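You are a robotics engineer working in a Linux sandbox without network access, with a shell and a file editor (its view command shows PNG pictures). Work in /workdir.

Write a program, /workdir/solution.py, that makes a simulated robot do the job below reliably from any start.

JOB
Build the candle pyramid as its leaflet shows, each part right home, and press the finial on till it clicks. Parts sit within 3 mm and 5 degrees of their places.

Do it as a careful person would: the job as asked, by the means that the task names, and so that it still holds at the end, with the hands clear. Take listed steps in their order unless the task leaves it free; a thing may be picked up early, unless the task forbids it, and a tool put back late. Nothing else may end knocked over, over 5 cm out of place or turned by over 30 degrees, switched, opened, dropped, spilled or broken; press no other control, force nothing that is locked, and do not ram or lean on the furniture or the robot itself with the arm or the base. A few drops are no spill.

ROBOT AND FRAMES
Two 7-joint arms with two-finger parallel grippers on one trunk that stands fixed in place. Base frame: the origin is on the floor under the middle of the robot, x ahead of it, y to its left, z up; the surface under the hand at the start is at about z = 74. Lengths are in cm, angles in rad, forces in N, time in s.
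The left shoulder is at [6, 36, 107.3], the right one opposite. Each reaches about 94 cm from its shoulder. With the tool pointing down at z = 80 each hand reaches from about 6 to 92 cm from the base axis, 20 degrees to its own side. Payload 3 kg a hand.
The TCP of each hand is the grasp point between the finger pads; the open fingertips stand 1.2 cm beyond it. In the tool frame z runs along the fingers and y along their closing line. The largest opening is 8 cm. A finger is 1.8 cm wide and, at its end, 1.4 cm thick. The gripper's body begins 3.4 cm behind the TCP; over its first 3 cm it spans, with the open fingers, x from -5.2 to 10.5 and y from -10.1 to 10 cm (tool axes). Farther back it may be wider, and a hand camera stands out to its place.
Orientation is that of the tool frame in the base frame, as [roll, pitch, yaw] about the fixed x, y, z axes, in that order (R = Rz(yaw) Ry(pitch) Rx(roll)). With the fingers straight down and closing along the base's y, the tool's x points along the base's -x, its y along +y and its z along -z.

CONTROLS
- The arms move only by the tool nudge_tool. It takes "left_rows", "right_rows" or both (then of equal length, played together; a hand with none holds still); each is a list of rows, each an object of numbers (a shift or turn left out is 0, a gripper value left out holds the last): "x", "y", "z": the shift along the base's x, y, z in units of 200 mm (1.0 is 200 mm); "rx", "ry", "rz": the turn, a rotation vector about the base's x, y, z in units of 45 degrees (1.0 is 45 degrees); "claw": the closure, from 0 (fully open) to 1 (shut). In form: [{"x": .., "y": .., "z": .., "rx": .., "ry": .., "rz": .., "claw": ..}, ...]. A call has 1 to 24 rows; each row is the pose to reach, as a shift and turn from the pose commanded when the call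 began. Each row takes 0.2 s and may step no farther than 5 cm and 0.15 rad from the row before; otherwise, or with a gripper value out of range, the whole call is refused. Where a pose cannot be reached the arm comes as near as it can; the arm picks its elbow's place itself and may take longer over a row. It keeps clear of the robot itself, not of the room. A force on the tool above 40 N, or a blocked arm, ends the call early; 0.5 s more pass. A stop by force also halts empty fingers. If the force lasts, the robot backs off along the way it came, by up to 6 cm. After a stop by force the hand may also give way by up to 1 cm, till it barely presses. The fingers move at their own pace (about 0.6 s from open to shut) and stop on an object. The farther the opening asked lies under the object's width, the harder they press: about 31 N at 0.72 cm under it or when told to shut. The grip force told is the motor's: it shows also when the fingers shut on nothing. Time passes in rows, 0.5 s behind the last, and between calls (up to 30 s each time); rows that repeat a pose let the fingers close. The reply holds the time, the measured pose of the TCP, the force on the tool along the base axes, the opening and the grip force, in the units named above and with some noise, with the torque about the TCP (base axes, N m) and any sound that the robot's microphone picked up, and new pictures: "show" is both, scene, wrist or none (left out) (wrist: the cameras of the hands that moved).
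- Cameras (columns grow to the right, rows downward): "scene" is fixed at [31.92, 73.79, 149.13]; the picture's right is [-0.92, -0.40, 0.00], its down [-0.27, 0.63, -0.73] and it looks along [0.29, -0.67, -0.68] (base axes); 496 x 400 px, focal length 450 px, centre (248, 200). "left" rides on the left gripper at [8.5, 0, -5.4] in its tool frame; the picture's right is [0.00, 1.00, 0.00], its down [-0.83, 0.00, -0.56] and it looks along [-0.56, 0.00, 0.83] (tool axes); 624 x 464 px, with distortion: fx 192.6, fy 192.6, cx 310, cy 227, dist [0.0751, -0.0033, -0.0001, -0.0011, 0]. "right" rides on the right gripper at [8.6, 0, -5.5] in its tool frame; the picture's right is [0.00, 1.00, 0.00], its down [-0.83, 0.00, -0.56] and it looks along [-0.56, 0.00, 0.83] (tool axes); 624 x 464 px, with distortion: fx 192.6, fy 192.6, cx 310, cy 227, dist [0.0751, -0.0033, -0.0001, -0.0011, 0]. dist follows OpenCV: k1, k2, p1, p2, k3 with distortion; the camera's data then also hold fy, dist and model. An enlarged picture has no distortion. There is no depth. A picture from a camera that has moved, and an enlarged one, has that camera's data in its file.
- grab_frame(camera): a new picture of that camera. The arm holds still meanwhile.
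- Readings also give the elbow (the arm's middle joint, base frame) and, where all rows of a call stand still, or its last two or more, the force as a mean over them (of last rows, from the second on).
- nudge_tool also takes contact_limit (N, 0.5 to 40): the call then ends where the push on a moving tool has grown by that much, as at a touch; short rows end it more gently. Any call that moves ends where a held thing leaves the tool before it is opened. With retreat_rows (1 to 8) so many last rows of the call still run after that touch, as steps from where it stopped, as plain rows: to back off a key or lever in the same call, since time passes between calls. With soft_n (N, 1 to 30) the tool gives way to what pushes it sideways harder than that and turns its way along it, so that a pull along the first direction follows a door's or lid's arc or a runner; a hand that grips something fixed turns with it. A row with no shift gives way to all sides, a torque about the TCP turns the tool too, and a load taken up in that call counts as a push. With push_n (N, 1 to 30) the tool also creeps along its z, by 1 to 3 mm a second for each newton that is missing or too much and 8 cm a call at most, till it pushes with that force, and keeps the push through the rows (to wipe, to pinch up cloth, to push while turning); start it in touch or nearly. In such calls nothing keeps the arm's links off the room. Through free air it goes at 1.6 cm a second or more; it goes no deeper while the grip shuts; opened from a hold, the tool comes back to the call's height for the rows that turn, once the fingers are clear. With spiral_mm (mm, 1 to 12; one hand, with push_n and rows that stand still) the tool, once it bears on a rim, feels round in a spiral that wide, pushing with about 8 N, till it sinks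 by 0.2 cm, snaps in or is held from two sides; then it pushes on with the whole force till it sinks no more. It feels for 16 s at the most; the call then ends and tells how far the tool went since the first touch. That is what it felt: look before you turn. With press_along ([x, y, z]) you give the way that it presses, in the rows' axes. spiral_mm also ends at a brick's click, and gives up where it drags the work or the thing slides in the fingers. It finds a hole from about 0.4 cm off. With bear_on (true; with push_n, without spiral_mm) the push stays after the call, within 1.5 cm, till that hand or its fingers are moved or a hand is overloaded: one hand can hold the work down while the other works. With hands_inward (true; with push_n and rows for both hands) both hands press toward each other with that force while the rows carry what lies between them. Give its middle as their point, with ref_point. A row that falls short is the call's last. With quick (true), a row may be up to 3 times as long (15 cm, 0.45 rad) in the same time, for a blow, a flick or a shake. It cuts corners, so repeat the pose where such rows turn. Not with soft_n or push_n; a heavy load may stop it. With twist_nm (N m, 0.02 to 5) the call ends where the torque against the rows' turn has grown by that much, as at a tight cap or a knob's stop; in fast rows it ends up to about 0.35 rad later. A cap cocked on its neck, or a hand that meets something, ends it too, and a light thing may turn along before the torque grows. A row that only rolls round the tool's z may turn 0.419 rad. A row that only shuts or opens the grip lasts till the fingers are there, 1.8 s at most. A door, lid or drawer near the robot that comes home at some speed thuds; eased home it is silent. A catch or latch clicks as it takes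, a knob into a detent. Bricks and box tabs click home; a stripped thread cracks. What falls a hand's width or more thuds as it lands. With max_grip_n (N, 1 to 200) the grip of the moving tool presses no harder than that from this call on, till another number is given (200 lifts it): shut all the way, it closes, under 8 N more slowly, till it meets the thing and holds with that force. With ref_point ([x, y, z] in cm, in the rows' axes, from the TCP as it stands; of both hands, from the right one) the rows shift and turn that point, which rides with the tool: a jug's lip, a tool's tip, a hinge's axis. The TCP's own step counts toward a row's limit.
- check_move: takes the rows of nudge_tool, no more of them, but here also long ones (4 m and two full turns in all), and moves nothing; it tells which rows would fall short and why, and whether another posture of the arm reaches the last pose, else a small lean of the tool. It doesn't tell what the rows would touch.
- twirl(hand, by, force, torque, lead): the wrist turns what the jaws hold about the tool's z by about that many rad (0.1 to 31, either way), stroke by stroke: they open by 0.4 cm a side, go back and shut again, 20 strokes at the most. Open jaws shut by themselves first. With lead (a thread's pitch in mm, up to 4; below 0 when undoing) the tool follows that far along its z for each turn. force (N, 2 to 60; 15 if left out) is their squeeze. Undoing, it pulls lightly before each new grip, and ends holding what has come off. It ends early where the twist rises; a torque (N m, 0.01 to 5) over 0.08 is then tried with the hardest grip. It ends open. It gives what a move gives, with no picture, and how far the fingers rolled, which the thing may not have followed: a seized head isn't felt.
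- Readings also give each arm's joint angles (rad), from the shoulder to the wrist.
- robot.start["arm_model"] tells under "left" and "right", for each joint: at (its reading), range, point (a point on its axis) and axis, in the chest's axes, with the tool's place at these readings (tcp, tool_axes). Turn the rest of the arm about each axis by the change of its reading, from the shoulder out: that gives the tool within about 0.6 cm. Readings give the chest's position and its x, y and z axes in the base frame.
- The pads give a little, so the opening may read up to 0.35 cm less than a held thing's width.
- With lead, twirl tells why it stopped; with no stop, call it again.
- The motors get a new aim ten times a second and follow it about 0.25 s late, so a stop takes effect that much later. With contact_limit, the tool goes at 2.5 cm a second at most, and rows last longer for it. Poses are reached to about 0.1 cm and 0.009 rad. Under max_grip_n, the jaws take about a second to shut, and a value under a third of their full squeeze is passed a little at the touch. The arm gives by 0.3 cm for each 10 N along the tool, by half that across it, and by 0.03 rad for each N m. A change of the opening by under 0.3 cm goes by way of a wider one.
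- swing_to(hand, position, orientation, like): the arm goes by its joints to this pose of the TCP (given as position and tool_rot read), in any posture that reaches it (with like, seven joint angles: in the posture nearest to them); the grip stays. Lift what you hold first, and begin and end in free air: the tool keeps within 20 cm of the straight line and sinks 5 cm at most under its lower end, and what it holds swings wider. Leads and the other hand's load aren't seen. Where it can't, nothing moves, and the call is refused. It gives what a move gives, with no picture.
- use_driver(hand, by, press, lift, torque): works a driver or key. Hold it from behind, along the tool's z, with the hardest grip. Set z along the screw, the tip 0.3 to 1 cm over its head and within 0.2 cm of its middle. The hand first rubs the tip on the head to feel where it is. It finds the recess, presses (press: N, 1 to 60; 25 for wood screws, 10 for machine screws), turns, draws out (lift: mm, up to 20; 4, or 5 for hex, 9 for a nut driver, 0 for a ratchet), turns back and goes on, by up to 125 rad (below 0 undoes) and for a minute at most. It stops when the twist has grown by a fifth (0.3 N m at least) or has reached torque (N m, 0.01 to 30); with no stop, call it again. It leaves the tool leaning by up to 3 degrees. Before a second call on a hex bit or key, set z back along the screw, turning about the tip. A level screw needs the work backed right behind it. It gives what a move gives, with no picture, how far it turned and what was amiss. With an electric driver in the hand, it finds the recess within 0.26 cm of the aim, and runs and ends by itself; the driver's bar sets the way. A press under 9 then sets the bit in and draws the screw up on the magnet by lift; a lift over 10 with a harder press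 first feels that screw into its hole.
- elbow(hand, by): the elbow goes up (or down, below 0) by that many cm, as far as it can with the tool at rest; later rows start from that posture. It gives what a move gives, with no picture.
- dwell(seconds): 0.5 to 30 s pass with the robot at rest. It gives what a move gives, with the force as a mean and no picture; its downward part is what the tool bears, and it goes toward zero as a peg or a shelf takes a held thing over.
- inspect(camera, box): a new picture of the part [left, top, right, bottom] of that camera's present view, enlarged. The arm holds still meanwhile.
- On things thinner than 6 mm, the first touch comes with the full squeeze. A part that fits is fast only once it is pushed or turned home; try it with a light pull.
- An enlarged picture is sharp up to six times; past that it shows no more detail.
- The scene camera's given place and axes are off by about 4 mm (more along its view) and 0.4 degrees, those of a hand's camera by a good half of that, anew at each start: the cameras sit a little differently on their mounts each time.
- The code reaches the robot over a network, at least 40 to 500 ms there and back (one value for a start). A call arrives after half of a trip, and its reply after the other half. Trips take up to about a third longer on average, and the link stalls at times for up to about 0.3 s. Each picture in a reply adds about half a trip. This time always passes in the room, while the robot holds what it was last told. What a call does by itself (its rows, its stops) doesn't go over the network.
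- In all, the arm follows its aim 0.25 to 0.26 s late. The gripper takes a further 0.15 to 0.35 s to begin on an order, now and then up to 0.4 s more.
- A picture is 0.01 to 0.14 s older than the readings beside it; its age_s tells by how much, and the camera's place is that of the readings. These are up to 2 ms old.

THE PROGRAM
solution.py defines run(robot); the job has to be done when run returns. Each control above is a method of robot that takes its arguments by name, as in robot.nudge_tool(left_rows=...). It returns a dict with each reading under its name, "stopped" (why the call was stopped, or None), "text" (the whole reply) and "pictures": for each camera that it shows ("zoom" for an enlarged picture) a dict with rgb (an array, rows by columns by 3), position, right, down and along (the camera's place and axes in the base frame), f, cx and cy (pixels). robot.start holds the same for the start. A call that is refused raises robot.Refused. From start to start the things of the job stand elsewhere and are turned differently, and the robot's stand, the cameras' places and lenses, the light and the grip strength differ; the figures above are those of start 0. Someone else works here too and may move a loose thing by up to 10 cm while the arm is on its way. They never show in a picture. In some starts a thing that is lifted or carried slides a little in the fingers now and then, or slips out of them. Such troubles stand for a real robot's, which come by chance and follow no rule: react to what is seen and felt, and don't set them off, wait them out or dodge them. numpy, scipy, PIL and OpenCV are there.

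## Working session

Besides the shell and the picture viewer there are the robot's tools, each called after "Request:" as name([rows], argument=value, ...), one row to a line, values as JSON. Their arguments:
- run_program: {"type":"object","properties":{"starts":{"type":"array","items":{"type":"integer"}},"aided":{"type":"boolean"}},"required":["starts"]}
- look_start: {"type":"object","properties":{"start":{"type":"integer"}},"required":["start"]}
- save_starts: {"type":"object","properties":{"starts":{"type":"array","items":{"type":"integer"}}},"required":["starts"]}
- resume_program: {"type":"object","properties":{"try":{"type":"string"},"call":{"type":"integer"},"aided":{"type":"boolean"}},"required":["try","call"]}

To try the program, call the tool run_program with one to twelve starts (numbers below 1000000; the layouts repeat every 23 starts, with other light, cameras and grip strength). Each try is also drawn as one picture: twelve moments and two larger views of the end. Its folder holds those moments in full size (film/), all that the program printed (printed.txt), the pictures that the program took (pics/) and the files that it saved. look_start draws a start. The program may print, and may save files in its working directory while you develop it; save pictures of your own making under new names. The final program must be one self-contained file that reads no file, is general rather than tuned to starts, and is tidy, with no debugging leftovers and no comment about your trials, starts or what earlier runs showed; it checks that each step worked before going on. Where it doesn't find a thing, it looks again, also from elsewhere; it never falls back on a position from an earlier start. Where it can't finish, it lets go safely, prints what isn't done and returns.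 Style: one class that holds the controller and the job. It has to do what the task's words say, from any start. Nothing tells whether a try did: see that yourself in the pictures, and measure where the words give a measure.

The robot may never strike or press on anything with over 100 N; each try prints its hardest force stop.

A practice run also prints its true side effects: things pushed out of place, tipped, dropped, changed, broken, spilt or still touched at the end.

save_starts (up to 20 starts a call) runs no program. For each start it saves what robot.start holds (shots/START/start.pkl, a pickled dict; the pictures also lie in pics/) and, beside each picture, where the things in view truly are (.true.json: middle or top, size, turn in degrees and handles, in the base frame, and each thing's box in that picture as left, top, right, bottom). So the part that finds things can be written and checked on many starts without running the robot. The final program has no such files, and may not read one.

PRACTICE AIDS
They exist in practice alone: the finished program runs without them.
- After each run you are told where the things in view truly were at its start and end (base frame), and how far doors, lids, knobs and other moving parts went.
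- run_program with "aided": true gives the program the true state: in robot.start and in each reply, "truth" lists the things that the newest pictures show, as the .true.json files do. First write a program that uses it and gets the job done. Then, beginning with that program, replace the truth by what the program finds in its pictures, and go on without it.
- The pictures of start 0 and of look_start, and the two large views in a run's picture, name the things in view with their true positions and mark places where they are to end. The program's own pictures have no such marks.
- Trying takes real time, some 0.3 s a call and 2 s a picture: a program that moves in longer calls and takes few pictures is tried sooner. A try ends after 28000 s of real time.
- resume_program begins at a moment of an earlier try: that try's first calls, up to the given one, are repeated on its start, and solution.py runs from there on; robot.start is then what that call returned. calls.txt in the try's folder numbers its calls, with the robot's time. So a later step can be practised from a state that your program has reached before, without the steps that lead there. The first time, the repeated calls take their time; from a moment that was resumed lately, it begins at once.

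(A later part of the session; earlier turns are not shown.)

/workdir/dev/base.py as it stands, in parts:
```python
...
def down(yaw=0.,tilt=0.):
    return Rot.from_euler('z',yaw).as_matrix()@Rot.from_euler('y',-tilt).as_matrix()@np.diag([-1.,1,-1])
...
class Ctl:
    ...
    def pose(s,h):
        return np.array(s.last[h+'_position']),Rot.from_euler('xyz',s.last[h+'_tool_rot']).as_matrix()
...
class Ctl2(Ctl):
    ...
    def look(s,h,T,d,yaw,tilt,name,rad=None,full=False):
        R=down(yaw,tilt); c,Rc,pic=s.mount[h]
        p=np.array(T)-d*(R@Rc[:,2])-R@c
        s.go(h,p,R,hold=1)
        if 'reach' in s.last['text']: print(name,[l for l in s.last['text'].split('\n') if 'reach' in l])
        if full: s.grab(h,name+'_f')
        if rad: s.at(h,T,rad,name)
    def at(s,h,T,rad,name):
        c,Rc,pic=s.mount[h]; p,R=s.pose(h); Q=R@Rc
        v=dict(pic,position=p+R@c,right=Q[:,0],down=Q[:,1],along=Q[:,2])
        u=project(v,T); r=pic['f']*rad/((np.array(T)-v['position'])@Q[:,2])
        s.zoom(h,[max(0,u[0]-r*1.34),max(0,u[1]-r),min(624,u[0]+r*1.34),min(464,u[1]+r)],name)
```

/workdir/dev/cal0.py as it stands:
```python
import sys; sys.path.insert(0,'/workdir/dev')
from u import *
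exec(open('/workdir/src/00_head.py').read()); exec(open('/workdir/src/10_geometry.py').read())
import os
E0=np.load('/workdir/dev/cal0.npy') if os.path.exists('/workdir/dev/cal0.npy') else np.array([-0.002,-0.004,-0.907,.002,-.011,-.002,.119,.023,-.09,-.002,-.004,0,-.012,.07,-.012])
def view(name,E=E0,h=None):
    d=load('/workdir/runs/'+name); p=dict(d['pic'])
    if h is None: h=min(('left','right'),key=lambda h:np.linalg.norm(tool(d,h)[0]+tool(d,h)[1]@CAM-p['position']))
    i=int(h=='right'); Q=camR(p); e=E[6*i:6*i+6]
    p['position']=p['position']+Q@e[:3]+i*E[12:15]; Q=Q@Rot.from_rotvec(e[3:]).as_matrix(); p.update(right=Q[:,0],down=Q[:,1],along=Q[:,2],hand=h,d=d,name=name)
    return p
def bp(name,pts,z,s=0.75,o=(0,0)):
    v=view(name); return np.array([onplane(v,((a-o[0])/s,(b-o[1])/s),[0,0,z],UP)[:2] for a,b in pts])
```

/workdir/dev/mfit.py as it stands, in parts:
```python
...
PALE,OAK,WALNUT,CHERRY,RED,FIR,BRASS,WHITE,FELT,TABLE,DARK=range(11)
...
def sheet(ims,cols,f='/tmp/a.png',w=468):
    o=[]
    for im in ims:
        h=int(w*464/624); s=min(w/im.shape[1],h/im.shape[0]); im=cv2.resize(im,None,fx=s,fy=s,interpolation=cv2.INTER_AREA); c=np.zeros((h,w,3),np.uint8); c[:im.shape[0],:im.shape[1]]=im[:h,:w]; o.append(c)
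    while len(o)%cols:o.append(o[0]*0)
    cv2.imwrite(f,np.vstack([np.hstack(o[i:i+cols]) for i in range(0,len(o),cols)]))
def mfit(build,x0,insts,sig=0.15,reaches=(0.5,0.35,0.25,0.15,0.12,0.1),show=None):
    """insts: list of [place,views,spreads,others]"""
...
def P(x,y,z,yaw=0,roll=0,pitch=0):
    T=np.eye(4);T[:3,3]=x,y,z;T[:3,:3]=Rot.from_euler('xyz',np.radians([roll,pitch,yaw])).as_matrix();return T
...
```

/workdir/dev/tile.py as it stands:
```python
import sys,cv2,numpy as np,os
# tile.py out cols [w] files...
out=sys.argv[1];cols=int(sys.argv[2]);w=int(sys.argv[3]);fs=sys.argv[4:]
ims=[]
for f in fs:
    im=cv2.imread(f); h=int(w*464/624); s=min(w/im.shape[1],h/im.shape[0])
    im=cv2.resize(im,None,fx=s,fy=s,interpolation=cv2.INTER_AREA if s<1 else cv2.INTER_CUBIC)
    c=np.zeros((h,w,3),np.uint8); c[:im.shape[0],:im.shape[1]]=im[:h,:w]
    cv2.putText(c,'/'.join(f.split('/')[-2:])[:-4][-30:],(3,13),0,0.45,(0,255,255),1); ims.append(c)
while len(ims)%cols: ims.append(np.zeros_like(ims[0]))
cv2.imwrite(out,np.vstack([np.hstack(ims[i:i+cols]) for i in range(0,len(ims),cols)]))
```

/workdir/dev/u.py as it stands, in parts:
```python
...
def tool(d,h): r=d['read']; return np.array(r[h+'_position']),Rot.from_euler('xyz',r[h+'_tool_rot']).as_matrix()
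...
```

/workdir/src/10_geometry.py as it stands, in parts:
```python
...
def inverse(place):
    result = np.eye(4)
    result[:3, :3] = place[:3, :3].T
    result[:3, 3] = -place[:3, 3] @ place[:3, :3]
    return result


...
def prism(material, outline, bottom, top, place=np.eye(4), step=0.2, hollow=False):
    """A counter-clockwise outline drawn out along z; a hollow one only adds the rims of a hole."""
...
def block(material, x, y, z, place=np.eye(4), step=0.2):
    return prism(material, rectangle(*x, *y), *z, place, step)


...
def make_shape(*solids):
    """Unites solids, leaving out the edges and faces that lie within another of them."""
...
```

View /tmp/a.png

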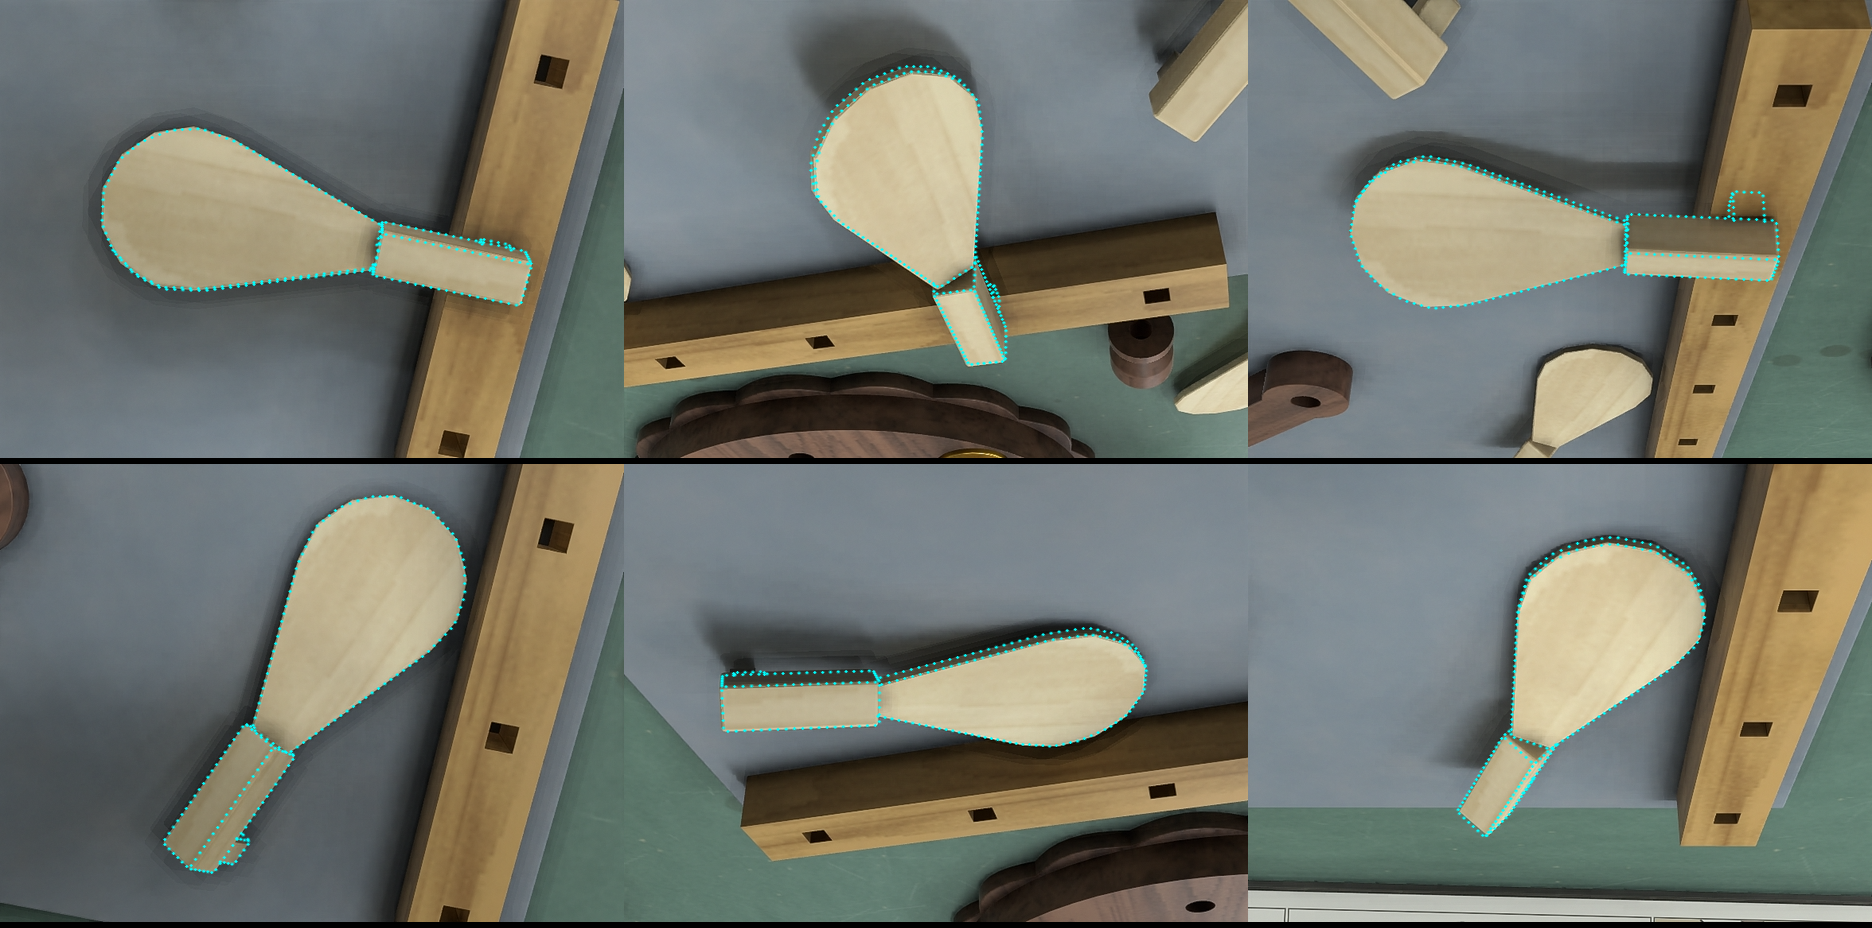

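```bash
cd /workdir && cat > /tmp/e.py <<'E'
def run(robot):
    c=Ctl2(robot); L,R='left','right'; rad=np.radians
    def up(h,z=104): c.go(h,[c.cmd[h][0][0],c.cmd[h][0][1],z])
    def say(n,h):
        t=c.last['text']; extra=[l[:230] for l in t.split('\n') if not l.startswith(('left_','right_','chest','t:','left joints','right joints','stopped in row')) and l.strip()]
        print(n,np.round(c.last[h+'_position'],2).tolist(),'F',c.last[h+'_force'],'T',c.last[h+'_torque'],'w',c.last[h+'_width'],'S' if c.last['stopped'] else '',*extra)
    def go(h,p=None,Rm=None,**kw):
        import io,contextlib
        with contextlib.redirect_stdout(io.StringIO()): return c.go(h,p,Rm,**kw)
    def pick(n,h,T,Rm,claw,back=8,z=104):
        T=np.array(T,float); go(h,[T[0],T[1],z],Rm,claw=claw); go(h,T+[0,0,back]); go(h,T+[0,0,1.5],hold=1); go(h,T,step=.5,hold=1,contact_limit=8); say(n+' at',h)
        go(h,claw=1.0,hold=3); say(n+' shut',h); go(h,T+[0,0,2],step=1); up(h,z)
    def still(h,**kw):
        c.last=robot.nudge_tool(**{h+'_rows':[{}]*4},**kw); c.cmd[h]=(c.pose(h)[0],c.cmd[h][1])
    def put(n,h,T,Rm,depth,z=104,push=10):
        T=np.array(T,float); go(h,[T[0],T[1],z],Rm); go(h,T+[0,0,depth+1],hold=2); c.at(h,T+[0,0,-2],5,n+'_over')
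        go(h,T-[0,0,.4],step=.3,contact_limit=4); say(n+' touch %.2f'%(c.last[h+'_position'][2]-T[2]),h); c.cmd[h]=(c.cmd[h][0],Rm)
        if c.last[h+'_position'][2]-T[2]>.35:
            still(h,push_n=push,spiral_mm=4); say(n+' spiral %.2f'%(c.last[h+'_position'][2]-T[2]),h)
        still(h,push_n=push); say(n+' push %.2f'%(c.last[h+'_position'][2]-T[2]),h)
    def pull(n,h):
        p=c.cmd[h][0].copy(); Rm=c.cmd[h][1]; go(h,p+[0,0,.8],step=.2,contact_limit=5,hold=2); say(n+' pull',h); go(h,p+[0,0,.1],Rm,step=.3,contact_limit=12)
    def twist(n,h,a=.3):
        Rm=c.cmd[h][1]; p=c.cmd[h][0]; go(h,p+[0,0,.1],Rot.from_rotvec([0,0,a]).as_matrix()@Rm,twist_nm=.15,hold=2); say(n+' twist %s'%c.last[h+'_tool_rot'],h); c.at(h,B+[0,0,4],8,n+'_tw'); go(h,p,Rm,twist_nm=.15)
    def leave(h,claw,z=104): go(h,claw=claw,hold=3); go(h,c.cmd[h][0]+[0,0,3],step=1.5); up(h,z)
    def photo(n,h,yaw,zc=6,r=13,d=36): c.look(h,B+[0,0,zc],d,yaw,0.3,n,r)
    B=np.array([65.95,10.08,76.19]); HL,HR=[50,36,106],[50,-30,106]
    # finial
    go(L,HL)
    pick('fin',R,[51.7,-.45,75.5],down(np.pi/2,-rad(45)),.45)
    c.at(R,c.cmd[R][0],2.5,'fin_own')
    go(R,[49,-35,95],down(0,rad(45))); go(R,[49,-35,78],hold=1); go(R,[49,-35,75.8],step=.3,contact_limit=4); say('fin down',R); FZ=c.last['right_position'][2]
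    leave(R,.45); c.look(R,[49,-35,75],22,0,0,'fin_stand',3); go(R,HR,down())
    # turntable
    pick('tt',L,[64.63,42.28,88.7],down(),.5,z=106)
    go(R,[52,-14,106],down(np.pi/2,0)); go(R,[52,-14,103],down(np.pi/2,0.97),hold=2)
    go(L,[52,20,112],down(-np.pi/2,.9),hold=2); c.at(R,c.cmd[L][0]+c.cmd[L][1][:,2]*13.8,5,'tt_under'); c.at(L,c.cmd[L][0]+c.cmd[L][1][:,2]*10,7,'tt_own')
    go(L,[52,20,110],down()); go(R,[52,-14,106],down(np.pi/2,0)); go(R,HR,down())
    put('tt',L,B+[0,0,13.99],down(rad(-18.3)),2.9,z=108); twist('tt',L); pull('tt',L); leave(L,.5); photo('a1',L,0)
    # acorn
    pick('acorn',L,[51.03,17.5,76.9],down(0,rad(35)),.4,z=100); c.at(L,c.cmd[L][0],3.5,'acorn_own')
    put('acorn',L,B+[-4,0,.96+2.9],down(0,rad(35)),1.2,z=100); pull('acorn',L)
    go(L,claw=.45,hold=3); c.at(L,B+[-3,0,3],6,'a2'); go(L,c.cmd[L][0]+[-4,0,6]); up(L)
    # candles
    for i,(p,q,y) in enumerate([((76.25,30.43),(-6.59,5.53),-40),((76.57,35.94),(-6.59,-5.53),40)]):
        pick('candle',L,[*p,79.85],down(),.65,z=104); put(f'candle{i}',L,B+[*q,4.8+.17],down(rad(y)),1.5)
        if i==0: pull('candle',L)
        leave(L,.65)
    for i,(p,q,y) in enumerate([((63.74,31.22),(0,7.8),-50),((69.74,30.86),(0,-7.8),50)]):
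        pick('pillar',L,[*p,87],down(),.55,z=108); put(f'pillar{i}',L,B+[*q,11.94-1.34],down(rad(y)),1.4,z=108)
        if i==0: pull('pillar',L)
        leave(L,.55,108)
    photo('a3',L,0); photo('a3b',L,-1); go(L,HL,down())
    a=rad(132.2)
    pick('bar',R,[73.85+4*np.cos(a),-27.8+4*np.sin(a),76.25],down(a),.4); c.at(R,c.cmd[R][0],5,'bar_own')
    put('bar',R,B+[0,4,11.01+1.37],down(np.pi/2),6.3); pull('bar',R); leave(R,.4); photo('a4',R,0.6,12)
    pick('hub',R,[60.01,-41.49,75.4],down(),0.0); c.at(R,c.cmd[R][0],4,'hub_own')
    put('hub',R,B+[0,0,14.27+1.4],down(rad(-16.1)),3); twist('hub',R); pull('hub',R); leave(R,0.0); photo('a5',R,0.3,16,5,22)
    pick('vane',R,[56.08,-9.17,77.9],down(-np.pi/2),.65); c.at(R,c.cmd[R][0],5,'vane_own')
    go(L,[48,16,108],down(-np.pi/2,0)); go(L,[48,14,107],down(-np.pi/2,0.97),hold=2)
    for i,Rm in enumerate([down(0),down(0,.0)@Rot.from_euler('x',.9).as_matrix(),down(-np.pi/2),down(np.pi/2,.6)]):
        go(R,[48,-14,110],Rm,hold=2); c.at(L,c.cmd[R][0]+Rm@[-2.5,0,1],6,f'vane_h{i}'); c.at(L,c.cmd[R][0]+Rm@[1,0,1],2.5,f'vane_p{i}')
    go(R,[50,-14,106],down()); go(L,[48,16,108],down(-np.pi/2,0)); go(L,HL,down())
    put('vane',R,B+[0,-3.7,16.07+1.25],down(-np.pi/2),1.1); pull('vane',R); leave(R,.65); photo('a6',R,0.3,16,9,26)
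    pick('fin',R,[49,-35,76.45],down(),.3); c.at(R,c.cmd[R][0],2.5,'fin_own2')
    put('fin',R,B+[0,0,16.07+2.45],down(0),1.2,push=8)
    for f in(14,20,28): still(R,push_n=f); say('fin %d'%f,R)
    pull('fin',R); leave(R,.3); photo('a7',R,0.3,16,7,24)
    V=Rot.from_euler('xyz',rad([-39.6,8,156.4])); G=np.array([76.19,-14.09,76.169])+V.apply([1.7,0,.57])
    for roll in(20,0):
        Rm=Rot.from_euler('xyz',rad([-roll,8,156.4])).as_matrix()@down(np.pi)
        T=G-.4*Rm[:,2]; go(R,[68,-18,102],down(0)); pick(f'loose{roll}',R,T,Rm,.55,z=86); say('held',R); c.at(R,c.cmd[R][0],5,f'loose{roll}_own')
        go(R,T+[0,0,2]); go(R,T,step=.3,contact_limit=3); leave(R,.55,90); c.at(R,G,7,f'loose{roll}_after')
    go(R,HR,down())
E
cat dev/base.py /tmp/e.py > solution.py; cp /tmp/e.py dev/exp_assembly.py
```

```text
(no output)
```

Request:
run_program(starts=[0])

```text
start 0: the program ran to its end; ended at 521 s after 279 calls; force stops 1, the hardest at 40 N; side effects: none; picture: runs/012_start0/film.png
truly, at the start (base frame, cm): pyramid base middle [66.0, 10.0, 76.6], turned -90.0 degrees; turntable middle [64.7, 42.2, 83.4], turned -71.0 degrees; wooden fir tree middle [63.1, 23.9, 77.0], turned -2.0 degrees; wooden toadstool middle [49.3, 40.0, 77.2], turned 90.0 degrees; wooden acorn middle [51.1, 17.4, 76.6], turned 68.0 degrees; candle middle [77.3, 46.9, 78.1], turned -93.0 degrees; candle middle [77.0, 41.4, 78.1], turned -93.0 degrees; candle middle [76.6, 35.9, 78.1], turned -93.0 degrees; candle middle [76.3, 30.4, 78.1], turned -93.0 degrees; turned pillar middle [63.8, 31.2, 81.9], turned -93.0 degrees; turned pillar middle [69.8, 30.8, 81.9], turned -93.0 degrees; bridge bar middle [73.9, -27.9, 75.6], turned 132.0 degrees; vane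 hub middle [60.1, -41.6, 74.9], turned 46.0 degrees; vane middle [46.1, -18.8, 75.1], turned -138.0 degrees; vane middle [56.2, -12.5, 76.7], turned -90.0 degrees; vane middle [71.8, -12.4, 75.6], turned 156.0 degrees
truly, at the end (base frame, cm): pyramid base middle [66.0, 9.9, 76.6], turned -90.0 degrees; turntable middle [66.0, 9.9, 84.9], turned -120.0 degrees; wooden fir tree middle [63.1, 23.9, 77.0], turned -2.0 degrees; wooden toadstool middle [49.3, 40.0, 77.2], turned 90.0 degrees; wooden acorn middle [62.5, 12.0, 79.8], turned 41.0 degrees; candle middle [77.2, 47.0, 78.1], turned -93.0 degrees; candle middle [76.9, 41.5, 78.1], turned -93.0 degrees; candle middle [59.5, 4.4, 79.6], turned -53.0 degrees; candle middle [63.5, 14.3, 77.9], turned -110.0 degrees; turned pillar middle [65.9, 17.7, 81.7], turned -142.0 degrees; turned pillar middle [66.0, 2.1, 81.7], turned -44.0 degrees; bridge bar middle [66.0, 9.9, 87.9], turned 90.0 degrees; vane hub middle [59.4, -34.5, 74.9], turned 48.0 degrees; vane middle [45.8, -18.7, 75.0], turned -139.0 degrees; vane middle [70.5, 4.7, 76.9], turned 90.0 degrees; vane middle [71.9, -12.3, 75.6], turned 156.0 degrees
hub twist [3.138, 0.004, -3.126] [66.16, 10.28, 94.6] F [-0.8, -1.0, 7.9] T [-0.05, 0.03, 0.04] w 0.0  stops so far: 1, the hardest at 40 N
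hub pull [66.11, 10.24, 94.83] F [0.3, -0.2, 1.1] T [-0.03, -0.01, 0.02] w 0.0  stops so far: 1, the hardest at 40 N
vane at [55.95, -9.26, 77.92] F [0.6, -2.0, 2.5] T [-0.02, -0.09, -0.06] w 2.8 S stops so far: 1, the hardest at 40 N
vane shut [55.96, -9.23, 77.96] F [0.8, 0.0, 1.2] T [0.02, 0.0, -0.01] w 1.12  stops so far: 1, the hardest at 40 N
vane touch -0.39 [65.93, 6.41, 93.12] F [0.7, 0.5, 0.2] T [0.01, 0.03, -0.01] w 1.12  stops so far: 1, the hardest at 40 N
vane push -2.10 [65.96, 6.44, 91.41] F [-1.0, 0.1, -0.2] T [0.02, 0.0, -0.01] w 1.12  stops so far: 1, the hardest at 40 N
vane pull [65.97, 6.42, 92.2] F [0.4, 0.6, 0.0] T [-0.03, 0.0, 0.0] w 1.12  stops so far: 1, the hardest at 40 N
fin at [49.03, -35.1, 76.55] F [-0.9, 0.2, 0.2] T [0.01, 0.01, 0.03] w 5.62  stops so far: 1, the hardest at 40 N
fin shut [49.03, -35.11, 76.55] F [0.0, 0.3, -0.2] T [0.02, -0.01, 0.0] w 0.0  stops so far: 1, the hardest at 40 N
fin touch -0.09 [66.01, 10.04, 94.62] F [0.5, -0.4, -0.3] T [0.01, 0.0, 0.02] w 0.0 S stops so far: 1, the hardest at 40 N
fin push -0.09 [66.0, 10.07, 94.62] F [0.2, 0.0, 8.5] T [-0.01, -0.01, -0.01] w 0.0  stops so far: 1, the hardest at 40 N
fin 14 [66.02, 10.08, 94.62] F [-0.9, 0.1, 14.7] T [-0.05, 0.02, 0.03] w 0.0  stops so far: 1, the hardest at 40 N
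fin 20 [66.06, 10.09, 94.62] F [-1.2, -1.5, 20.7] T [-0.06, 0.04, -0.02] w 0.0  stops so far: 1, the hardest at 40 N
fin 28 [66.12, 10.14, 94.62] F [-2.1, -1.5, 27.3] T [-0.1, 0.03, -0.04] w 0.0  stops so far: 1, the hardest at 40 N
fin pull [65.99, 10.08, 94.62] F [0.2, 0.8, 16.0] T [-0.04, -0.02, -0.03] w 0.0  stops so far: 1, the hardest at 40 N
loose20 at [74.29, -13.95, 77.22] F [0.5, -0.6, 0.1] T [0.02, 0.03, 0.02] w 3.54 S stops so far: 1, the hardest at 40 N
loose20 shut [74.3, -13.95, 77.36] F [0.0, -0.2, 2.4] T [0.03, -0.01, -0.01] w 1.12  stops so far: 1, the hardest at 40 N
held [74.29, -13.91, 85.84] F [-0.4, 1.1, -1.1] T [-0.03, 0.02, 0.0] w 1.12  stops so far: 1, the hardest at 40 N
loose0 at [74.24, -13.51, 76.78] F [0.2, 0.2, 0.4] T [0.04, 0.03, 0.03] w 3.61  stops so far: 1, the hardest at 40 N
loose0 shut [74.23, -13.51, 76.77] F [0.2, -1.0, -0.4] T [-0.03, -0.03, -0.01] w 1.53  stops so far: 1, the hardest at 40 N
held [74.26, -13.47, 86.02] F [0.3, 0.2, 0.2] T [0.01, -0.01, 0.0] w 1.53  stops so far: 1, the hardest at 40 N
```

```bash
cd /workdir && sed 's/stops so far.*//' runs/012_start0/printed.txt | cut -c1-420 | head -60; python dev/tile.py /tmp/a.png 5 400 runs/012_start0/{fin_own,fin_stand,tt_under,tt_own,tt_over,tt_tw,a1,acorn_own,acorn_over,a2,candle0_over,candle1_over,pillar0_over,a3,a3b,bar_own,bar_over,a4,hub_own,a7}.png
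```

```text
fin at [51.68, -0.51, 76.81] F [-1.5, -0.9, -0.2] T [-0.02, -0.01, 0.01] w 4.41 S
fin shut [51.58, -0.48, 76.81] F [0.4, 0.0, -0.4] T [-0.01, 0.03, 0.04] w 1.86 
fin down [49.11, -34.95, 76.36] F [-0.3, -1.0, 3.3] T [-0.07, -0.01, -0.01] w 1.87  right hand out of reach, approached as far as the arm can: row 8 (row 8: joint 5 at its end (1 is at the shoulder); short by 0.4 cm and 0.0 rad)
tt at [64.69, 42.41, 88.71] F [0.5, 0.0, 0.7] T [-0.03, -0.03, 0.03] w 3.99 
tt shut [64.68, 42.42, 88.69] F [0.0, 0.0, -0.6] T [0.03, -0.02, 0.01] w 1.11 
tt touch 2.76 [66.01, 10.12, 92.94] F [-0.7, -0.1, 0.6] T [-0.02, -0.04, -0.01] w 1.11 S
tt spiral 2.60 [66.0, 10.19, 92.78] F [-1.2, -0.3, 7.6] T [-0.15, 0.13, 0.01] w 1.11  the left tool went since the first touch: [0.0, 0.04, -0.16]
tt push 2.60 [66.03, 10.18, 92.78] F [-1.5, -0.5, 10.1] T [-0.08, 0.11, -0.02] w 1.11 
tt twist [-3.138, 0.001, 3.122] [65.95, 10.24, 92.31] F [1.4, -1.6, -1.3] T [-0.25, -0.15, 0.02] w 1.11 
tt pull [65.98, 10.28, 93.03] F [0.4, 0.1, -0.8] T [-0.02, -0.02, -0.01] w 1.11 
acorn at [50.92, 17.68, 76.44] F [0.2, 1.1, 0.0] T [0.0, 0.02, -0.01] w 4.81 
acorn shut [50.92, 17.67, 76.39] F [0.1, -0.1, 0.3] T [0.03, 0.01, 0.01] w 2.64 
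acorn touch -0.59 [61.86, 10.16, 79.46] F [-0.5, 0.0, -0.2] T [-0.02, 0.0, 0.0] w 2.64 S
acorn push -0.61 [61.95, 10.09, 79.44] F [-5.4, 1.0, 7.2] T [0.03, 0.01, 0.02] w 2.64 
acorn pull [62.13, 10.22, 79.87] F [-1.8, -0.1, -1.2] T [-0.02, 0.03, -0.02] w 2.64 
candle at [76.4, 30.4, 81.38] F [0.0, -0.8, 4.6] T [0.09, 0.29, 0.01] w 2.77 S
candle shut [76.38, 30.41, 81.41] F [-0.1, -0.6, 5.5] T [0.05, 0.4, 0.01] w 1.24 
candle0 touch 3.07 [59.37, 15.69, 84.23] F [-0.1, -0.2, -0.4] T [0.0, -0.02, 0.0] w 1.25 S 
candle0 spiral 3.09 [59.33, 15.66, 84.25] F [2.8, 0.5, 9.9] T [0.05, -0.2, 0.02] w 1.28  the left tool went since the first touch: [-0.08, -0.02, 0.01] 
candle0 push 3.08 [59.33, 15.66, 84.24] F [1.4, 1.1, 8.1] T [0.06, -0.08, 0.01] w 1.28  
candle pull [59.19, 15.73, 84.58] F [-0.4, -0.1, -0.4] T [0.0, -0.02, 0.01] w 1.28  
candle at [76.49, 35.97, 79.38] F [0.9, 0.3, 0.1] T [0.04, 0.06, -0.02] w 2.78  
candle shut [76.49, 35.98, 79.4] F [0.1, 0.4, 0.9] T [-0.02, -0.01, 0.02] w 1.34  
candle1 touch 1.13 [59.16, 4.48, 82.29] F [-0.1, 0.5, 0.1] T [-0.04, 0.02, -0.01] w 1.34 S 
candle1 spiral -0.27 [59.34, 4.23, 80.89] F [-0.1, 0.6, 1.3] T [0.0, 0.0, 0.0] w 1.34 S the left tool went since the first touch: [0.18, -0.26, -1.4] 
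candle1 push -0.28 [59.35, 4.22, 80.88] F [-2.1, 2.0, 10.3] T [0.06, 0.06, 0.02] w 1.34  
pillar at [63.72, 31.13, 86.55] F [0.6, 0.8, 0.0] T [0.0, -0.02, 0.0] w 3.62  
pillar shut [63.72, 31.14, 86.56] F [0.1, -0.1, -0.1] T [-0.03, 0.0, 0.0] w 1.73  
pillar0 touch 0.89 [66.01, 17.89, 87.68] F [0.4, -0.6, 0.4] T [-0.01, -0.05, 0.04] w 1.73 S 
pillar0 spiral -0.55 [65.79, 17.62, 86.24] F [-0.1, -0.6, 0.1] T [0.01, 0.03, 0.02] w 1.73 S the left tool went since the first touch: [-0.24, -0.29, -1.46] 
pillar0 push -0.56 [65.84, 17.57, 86.23] F [-1.0, 1.4, 8.5] T [0.12, 0.12, -0.04] w 1.73  
pillar pull [65.8, 17.58, 86.57] F [0.6, 0.8, -0.4] T [-0.02, 0.02, 0.0] w 1.73  
pillar at [69.73, 30.88, 86.53] F [0.2, 0.3, -0.3] T [-0.01, -0.01, -0.05] w 3.66  
pillar shut [69.73, 30.88, 86.53] F [-0.3, -0.9, -0.2] T [-0.02, -0.02, -0.02] w 1.74  
pillar1 touch 0.91 [65.91, 2.17, 87.7] F [-0.2, -0.6, -0.6] T [0.0, -0.01, 0.01] w 1.74 S 
pillar1 spiral -0.51 [65.95, 1.89, 86.28] F [-0.7, -0.3, 1.0] T [0.03, 0.04, -0.01] w 1.74 S the left tool went since the first touch: [0.07, -0.29, -1.39] 
pillar1 push -0.51 [65.97, 1.84, 86.28] F [-2.3, 1.9, 9.3] T [0.15, 0.14, 0.0] w 1.74  
bar at [71.13, -24.9, 76.68] F [-0.1, -0.9, -0.1] T [0.01, -0.03, 0.0] w 4.79  
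bar shut [71.13, -24.9, 76.69] F [0.5, -0.5, -0.4] T [-0.01, -0.02, 0.0] w 2.34  
bar touch 0.40 [65.97, 14.05, 88.97] F [0.1, 0.7, 1.4] T [-0.03, -0.02, -0.02] w 2.34 S 
bar spiral 0.39 [66.0, 14.02, 88.96] F [-0.3, -0.1, 9.1] T [-0.08, 0.05, 0.0] w 2.34  the right tool went since the first touch: [0.0, -0.04, 0.0] 
bar push 0.39 [66.0, 14.03, 88.96] F [-0.9, 0.7, 9.9] T [-0.03, 0.07, 0.02] w 2.34  
bar pull [65.96, 14.02, 89.18] F [0.2, -1.1, -0.6] T [0.04, -0.03, 0.02] w 2.34  
hub at [60.03, -41.55, 75.22] F [-0.9, -0.1, 0.3] T [0.08, 0.02, 0.02] w 8.0 S 
hub shut [60.03, -41.55, 75.22] F [-0.8, -0.2, 0.1] T [-0.01, -0.02, -0.01] w 5.87  
STOP stopped in row 7 (right hand): the held thing left the tool; the commanded pose is now the measured one
hub touch 2.76 [66.1, 10.15, 94.62] F [-0.6, 1.1, 0.1] T [0.01, 0.0, 0.02] w 0.0 S 
hub spiral 2.77 [66.1, 10.3, 94.63] F [-1.2, -0.3, 8.0] T [0.0, 0.04, -0.04] w 0.0  the right tool went since the first touch: [0.03, 0.16, 0.01] 
hub push 2.77 [66.14, 10.26, 94.63] F [0.2, -0.7, 10.0] T [-0.05, 0.04, 0.01] w 0.0  
hub twist [3.138, 0.004, -3.126] [66.16, 10.28, 94.6] F [-0.8, -1.0, 7.9] T [-0.05, 0.03, 0.04] w 0.0  
hub pull [66.11, 10.24, 94.83] F [0.3, -0.2, 1.1] T [-0.03, -0.01, 0.02] w 0.0  
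vane at [55.95, -9.26, 77.92] F [0.6, -2.0, 2.5] T [-0.02, -0.09, -0.06] w 2.8 S 
vane shut [55.96, -9.23, 77.96] F [0.8, 0.0, 1.2] T [0.02, 0.0, -0.01] w 1.12  
vane touch -0.39 [65.93, 6.41, 93.12] F [0.7, 0.5, 0.2] T [0.01, 0.03, -0.01] w 1.12  
vane push -2.10 [65.96, 6.44, 91.41] F [-1.0, 0.1, -0.2] T [0.02, 0.0, -0.01] w 1.12  
vane pull [65.97, 6.42, 92.2] F [0.4, 0.6, 0.0] T [-0.03, 0.0, 0.0] w 1.12  
fin at [49.03, -35.1, 76.55] F [-0.9, 0.2, 0.2] T [0.01, 0.01, 0.03] w 5.62  
fin shut [49.03, -35.11, 76.55] F [0.0, 0.3, -0.2] T [0.02, -0.01, 0.0] w 0.0  
fin touch -0.09 [66.01, 10.04, 94.62] F [0.5, -0.4, -0.3] T [0.01, 0.0, 0.02] w 0.0 S 
fin push -0.09 [66.0, 10.07, 94.62] F [0.2, 0.0, 8.5] T [-0.01, -0.01, -0.01] w 0.0  
```

View /tmp/a.png

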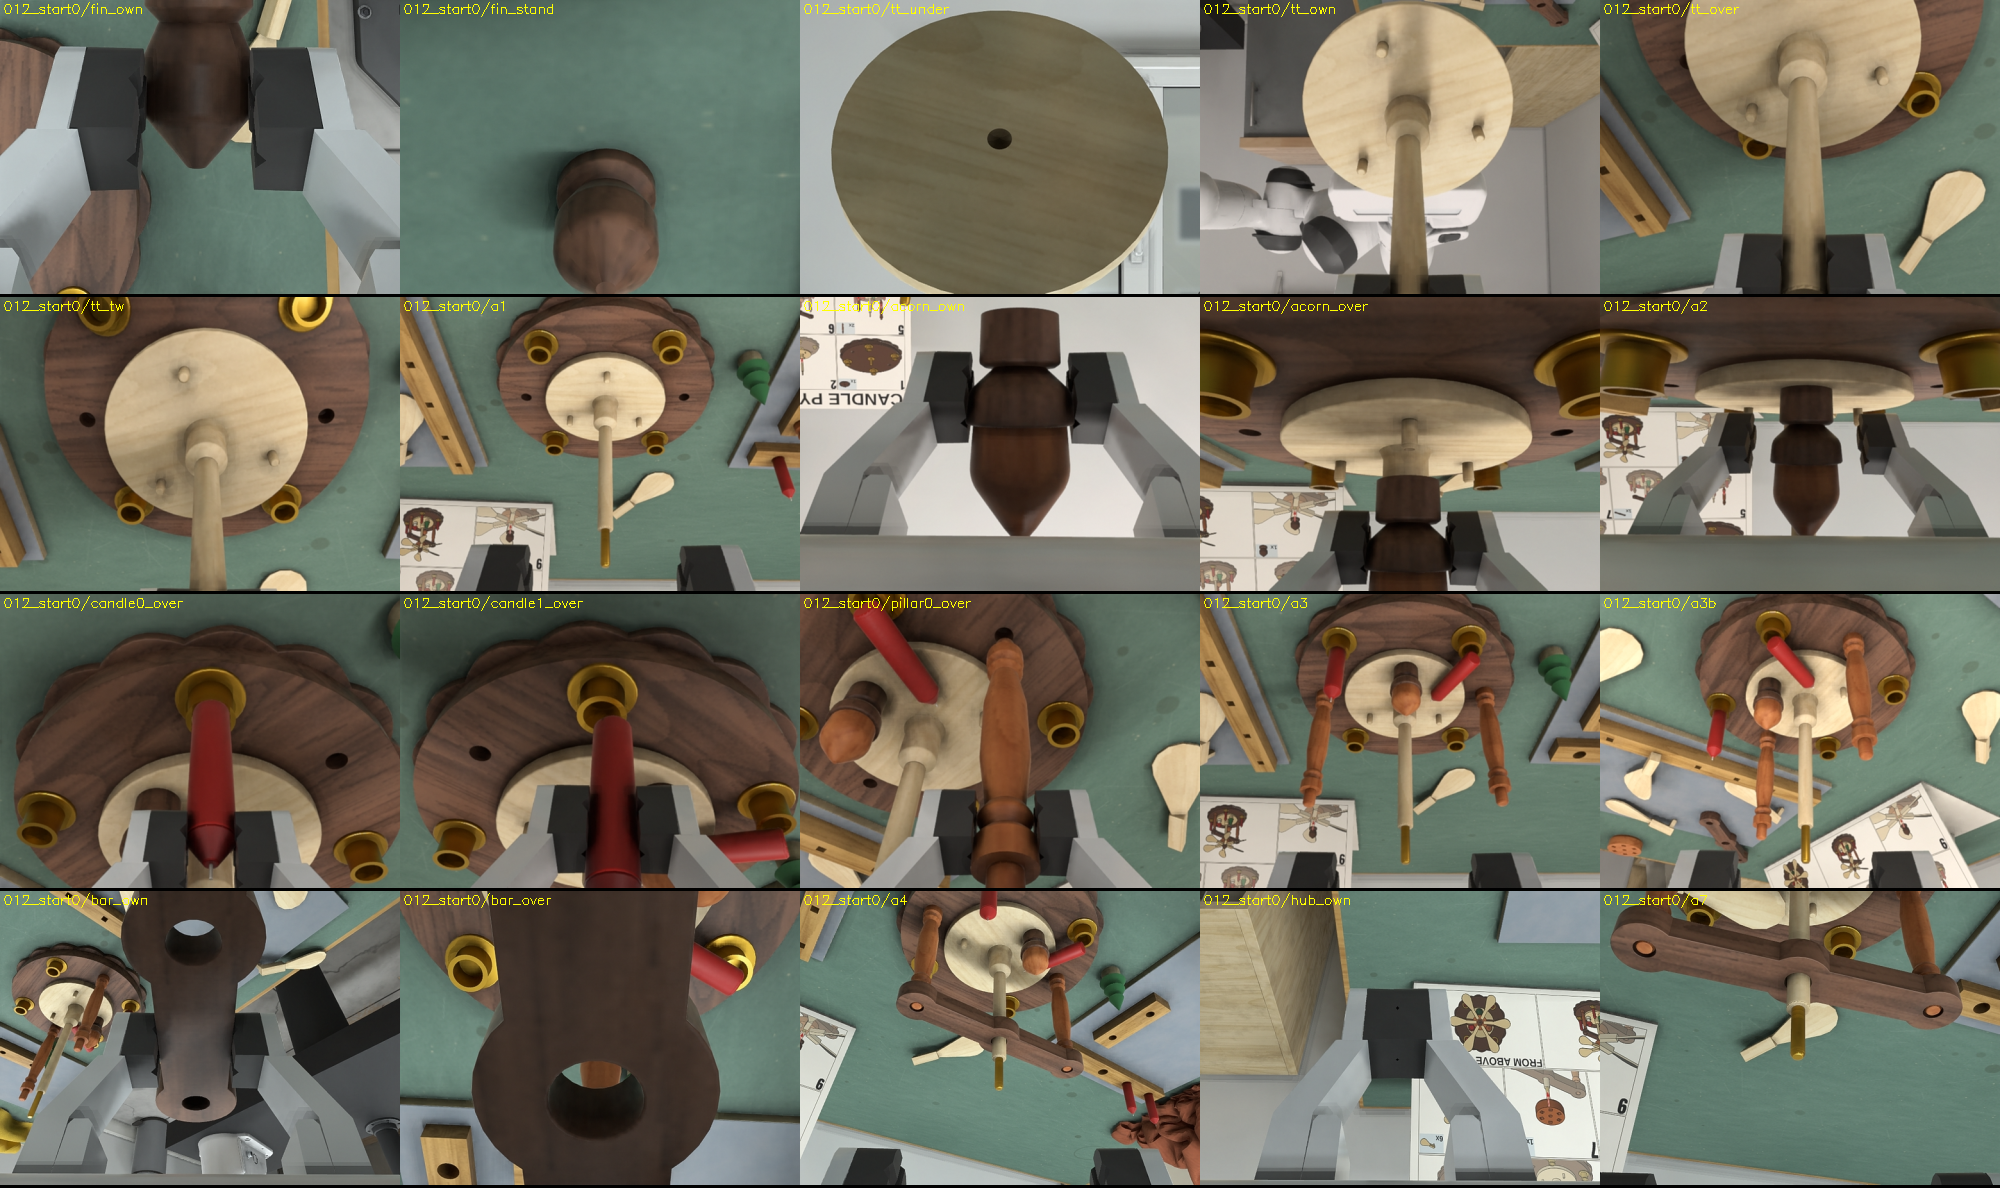

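```bash
cd /workdir
python dev/tile.py /tmp/a.png 4 480 runs/012_start0/{vane_own,vane_h0,vane_p0,vane_h1,vane_p1,vane_h2,vane_p2,vane_h3,vane_p3,vane_over,loose20_own,loose0_own}.png
```

```text
(no output)
```

View /tmp/a.png

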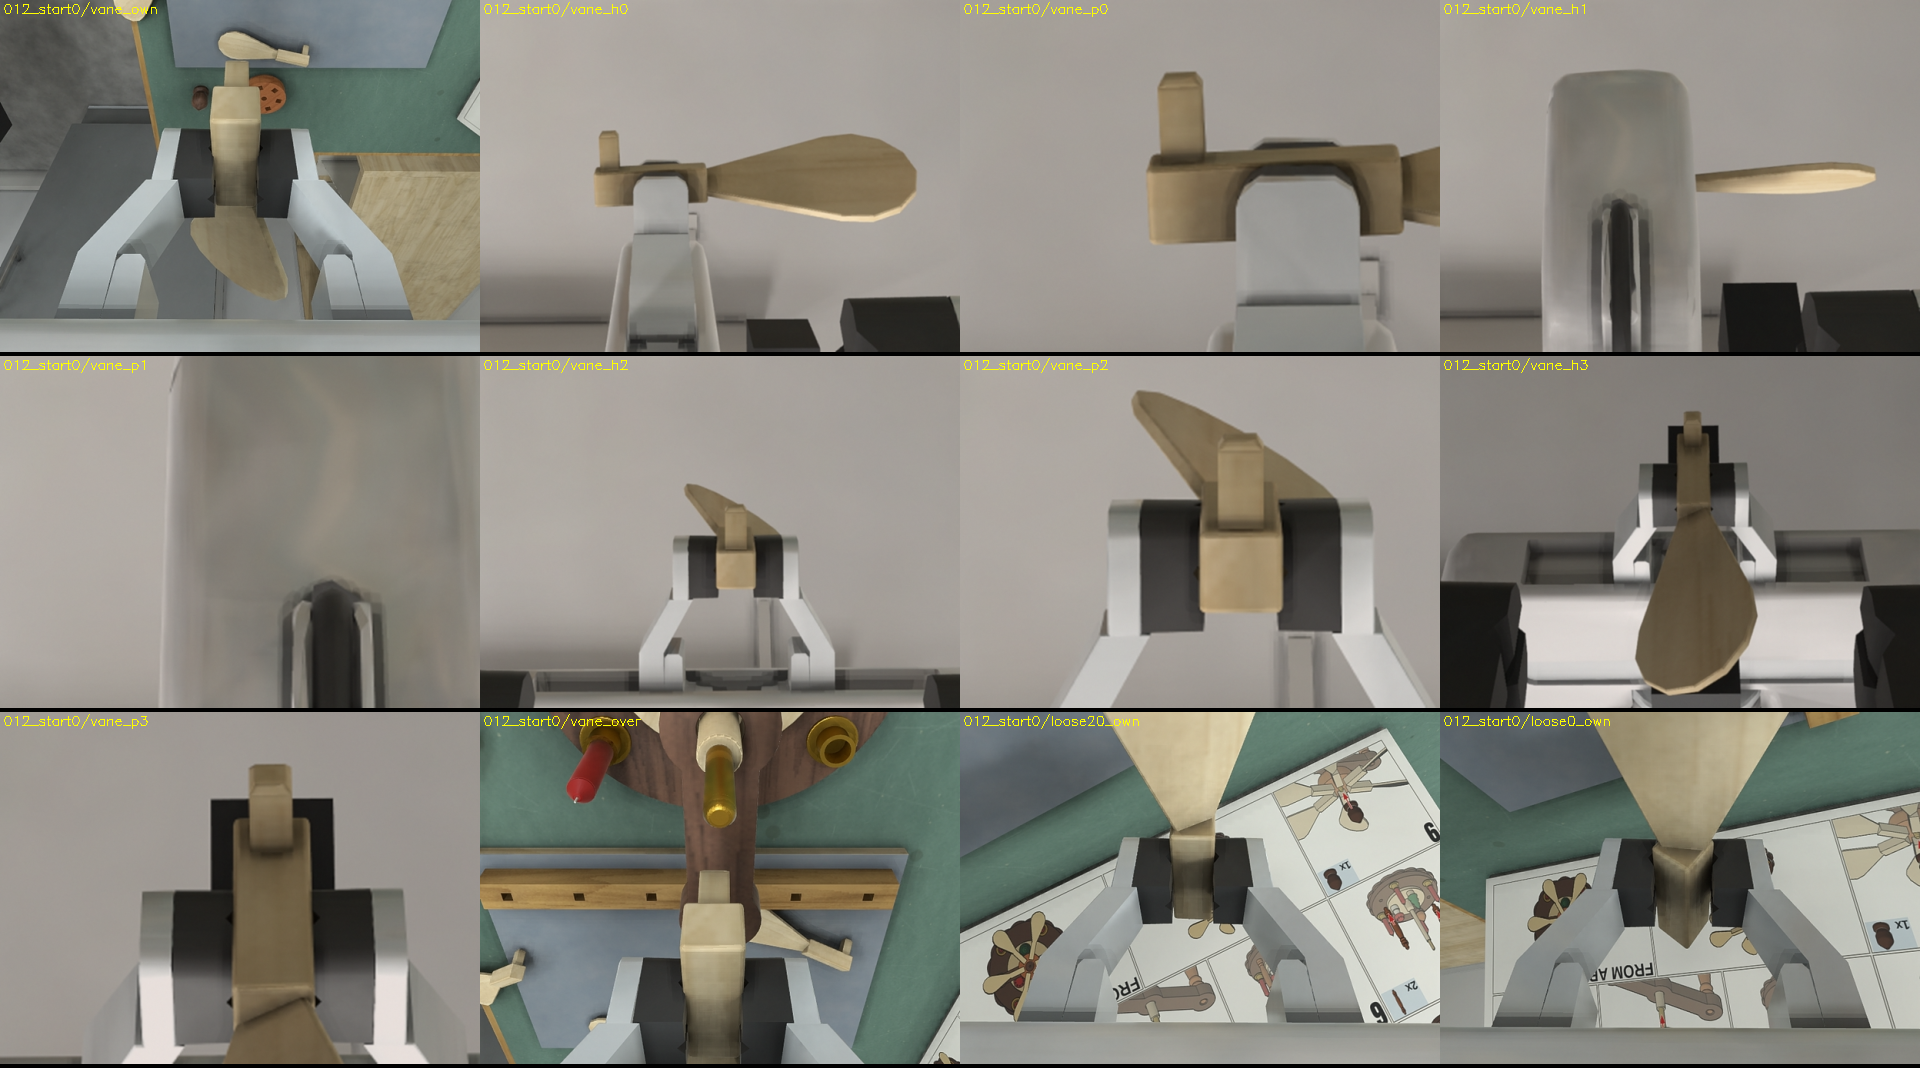

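```bash
cd /workdir && cat > /tmp/m.py <<'E'
exec(open('/workdir/dev/mfit.py').read())
np.set_printoptions(suppress=True,precision=3,linewidth=160)
q='012_start0/'
def inhand(v,h='right'):
    q,R=tool(v.d,h); H=np.eye(4);H[:3,:3]=R;H[:3,3]=q; return H
def vane(a):
    tw=pose(turn=(a[0],0,0),position=(0,0,a[1]))
    half=[(a[2],a[3]),(a[4],a[5]),(a[6],a[7]),(a[8],a[9]),(a[10],a[11]),(a[12],a[13])]
    out=[(x,-y) for x,y in half]+[(a[14],0)]+half[::-1]
    return [block(PALE,(a[15],a[16]),(-a[17],a[17]),(0,a[18])),block(PALE,(-a[19],a[19]),(-a[19],a[19]),(-a[20],0.05),step=.1),prism(PALE,out,-a[21],a[21],tw)]
x0=[0.58, 0.56, 3.126, 0.566, 7.264, 2.005, 8.269, 2.177, 9.046, 1.964, 9.724, 1.476, 10.141, 0.886, 10.333, -0.55, 3.2, 0.57, 1.15, 0.33, 1.3, 0.13]
ins=[[P(56.06,-7.45,76.77,-89.6,-2,3),[V(r+f'vrack{i}') for i in range(3)],[.3,.3,.2,.05,.05,.1],[(make_shape(block(OAK,(48,80),(-8.5,-6),(74.9,76.72),step=1)),np.eye(4))]]]
ins.append([P(76.177,-14.067,76.169,156.4,-39.6,8)@pose((-.1,0,0)),[V(r+f'vloose{i}') for i in range(3)],[.5,.5,.5,.15,.15,.1],[]])
G=inverse(P(55.96,-9.23,77.96,-90)@pose(turn=(0,np.pi,0)))@P(55.96,-7.4,76.8,-90,0,3)
for ns in(['vane_h0','vane_p0'],['vane_h2','vane_p2'],['vane_h3','vane_p3'],['vane_own']):
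    vs=[V(q+n) for n in ns]; ins.append([inhand(vs[0])@G,vs,[.15,.15,.15,.03,.03,.03],[]])
x,sh,ims=mfit(vane,x0,ins,sig=[.05]+[.15]*21)
sheet(ims,4,'/tmp/a.png',480)
E
python /tmp/m.py
```

```text
x [0.522, 0.566, 3.136, 0.536, 7.374, 2.004, 8.4, 2.178, 9.054, 2.007, 9.657, 1.686, 10.238, 0.983, 10.474, -0.539, 3.274, 0.591, 1.111, 0.328, 1.286, 0.115]
 weak [(2, 0.14), (3, 0.05), (4, 0.08), (6, 0.06), (8, 0.07), (10, 0.04)]
 pose [56.147 -7.418 76.751] [ -1.    3.3 -90.1] [0.66 0.67 0.8 ]
 pose [ 76.291 -14.145  76.152] [-36.8   8.  156.3] [0.81 0.79 0.72]
 pose [ 46.184 -13.801 108.774] [0.5 2.1 0.3] [0.78 0.69]
 pose [ 48.015 -12.116 108.818] [  0.1   2.  -90.2] [0.74 0.73]
 pose [ 47.9   -14.786 108.077] [  0.3 -32.3  89.7] [0.7  0.71]
 pose [ 55.993  -7.067 102.98 ] [  0.2   1.8 -90. ] [0.76]
```

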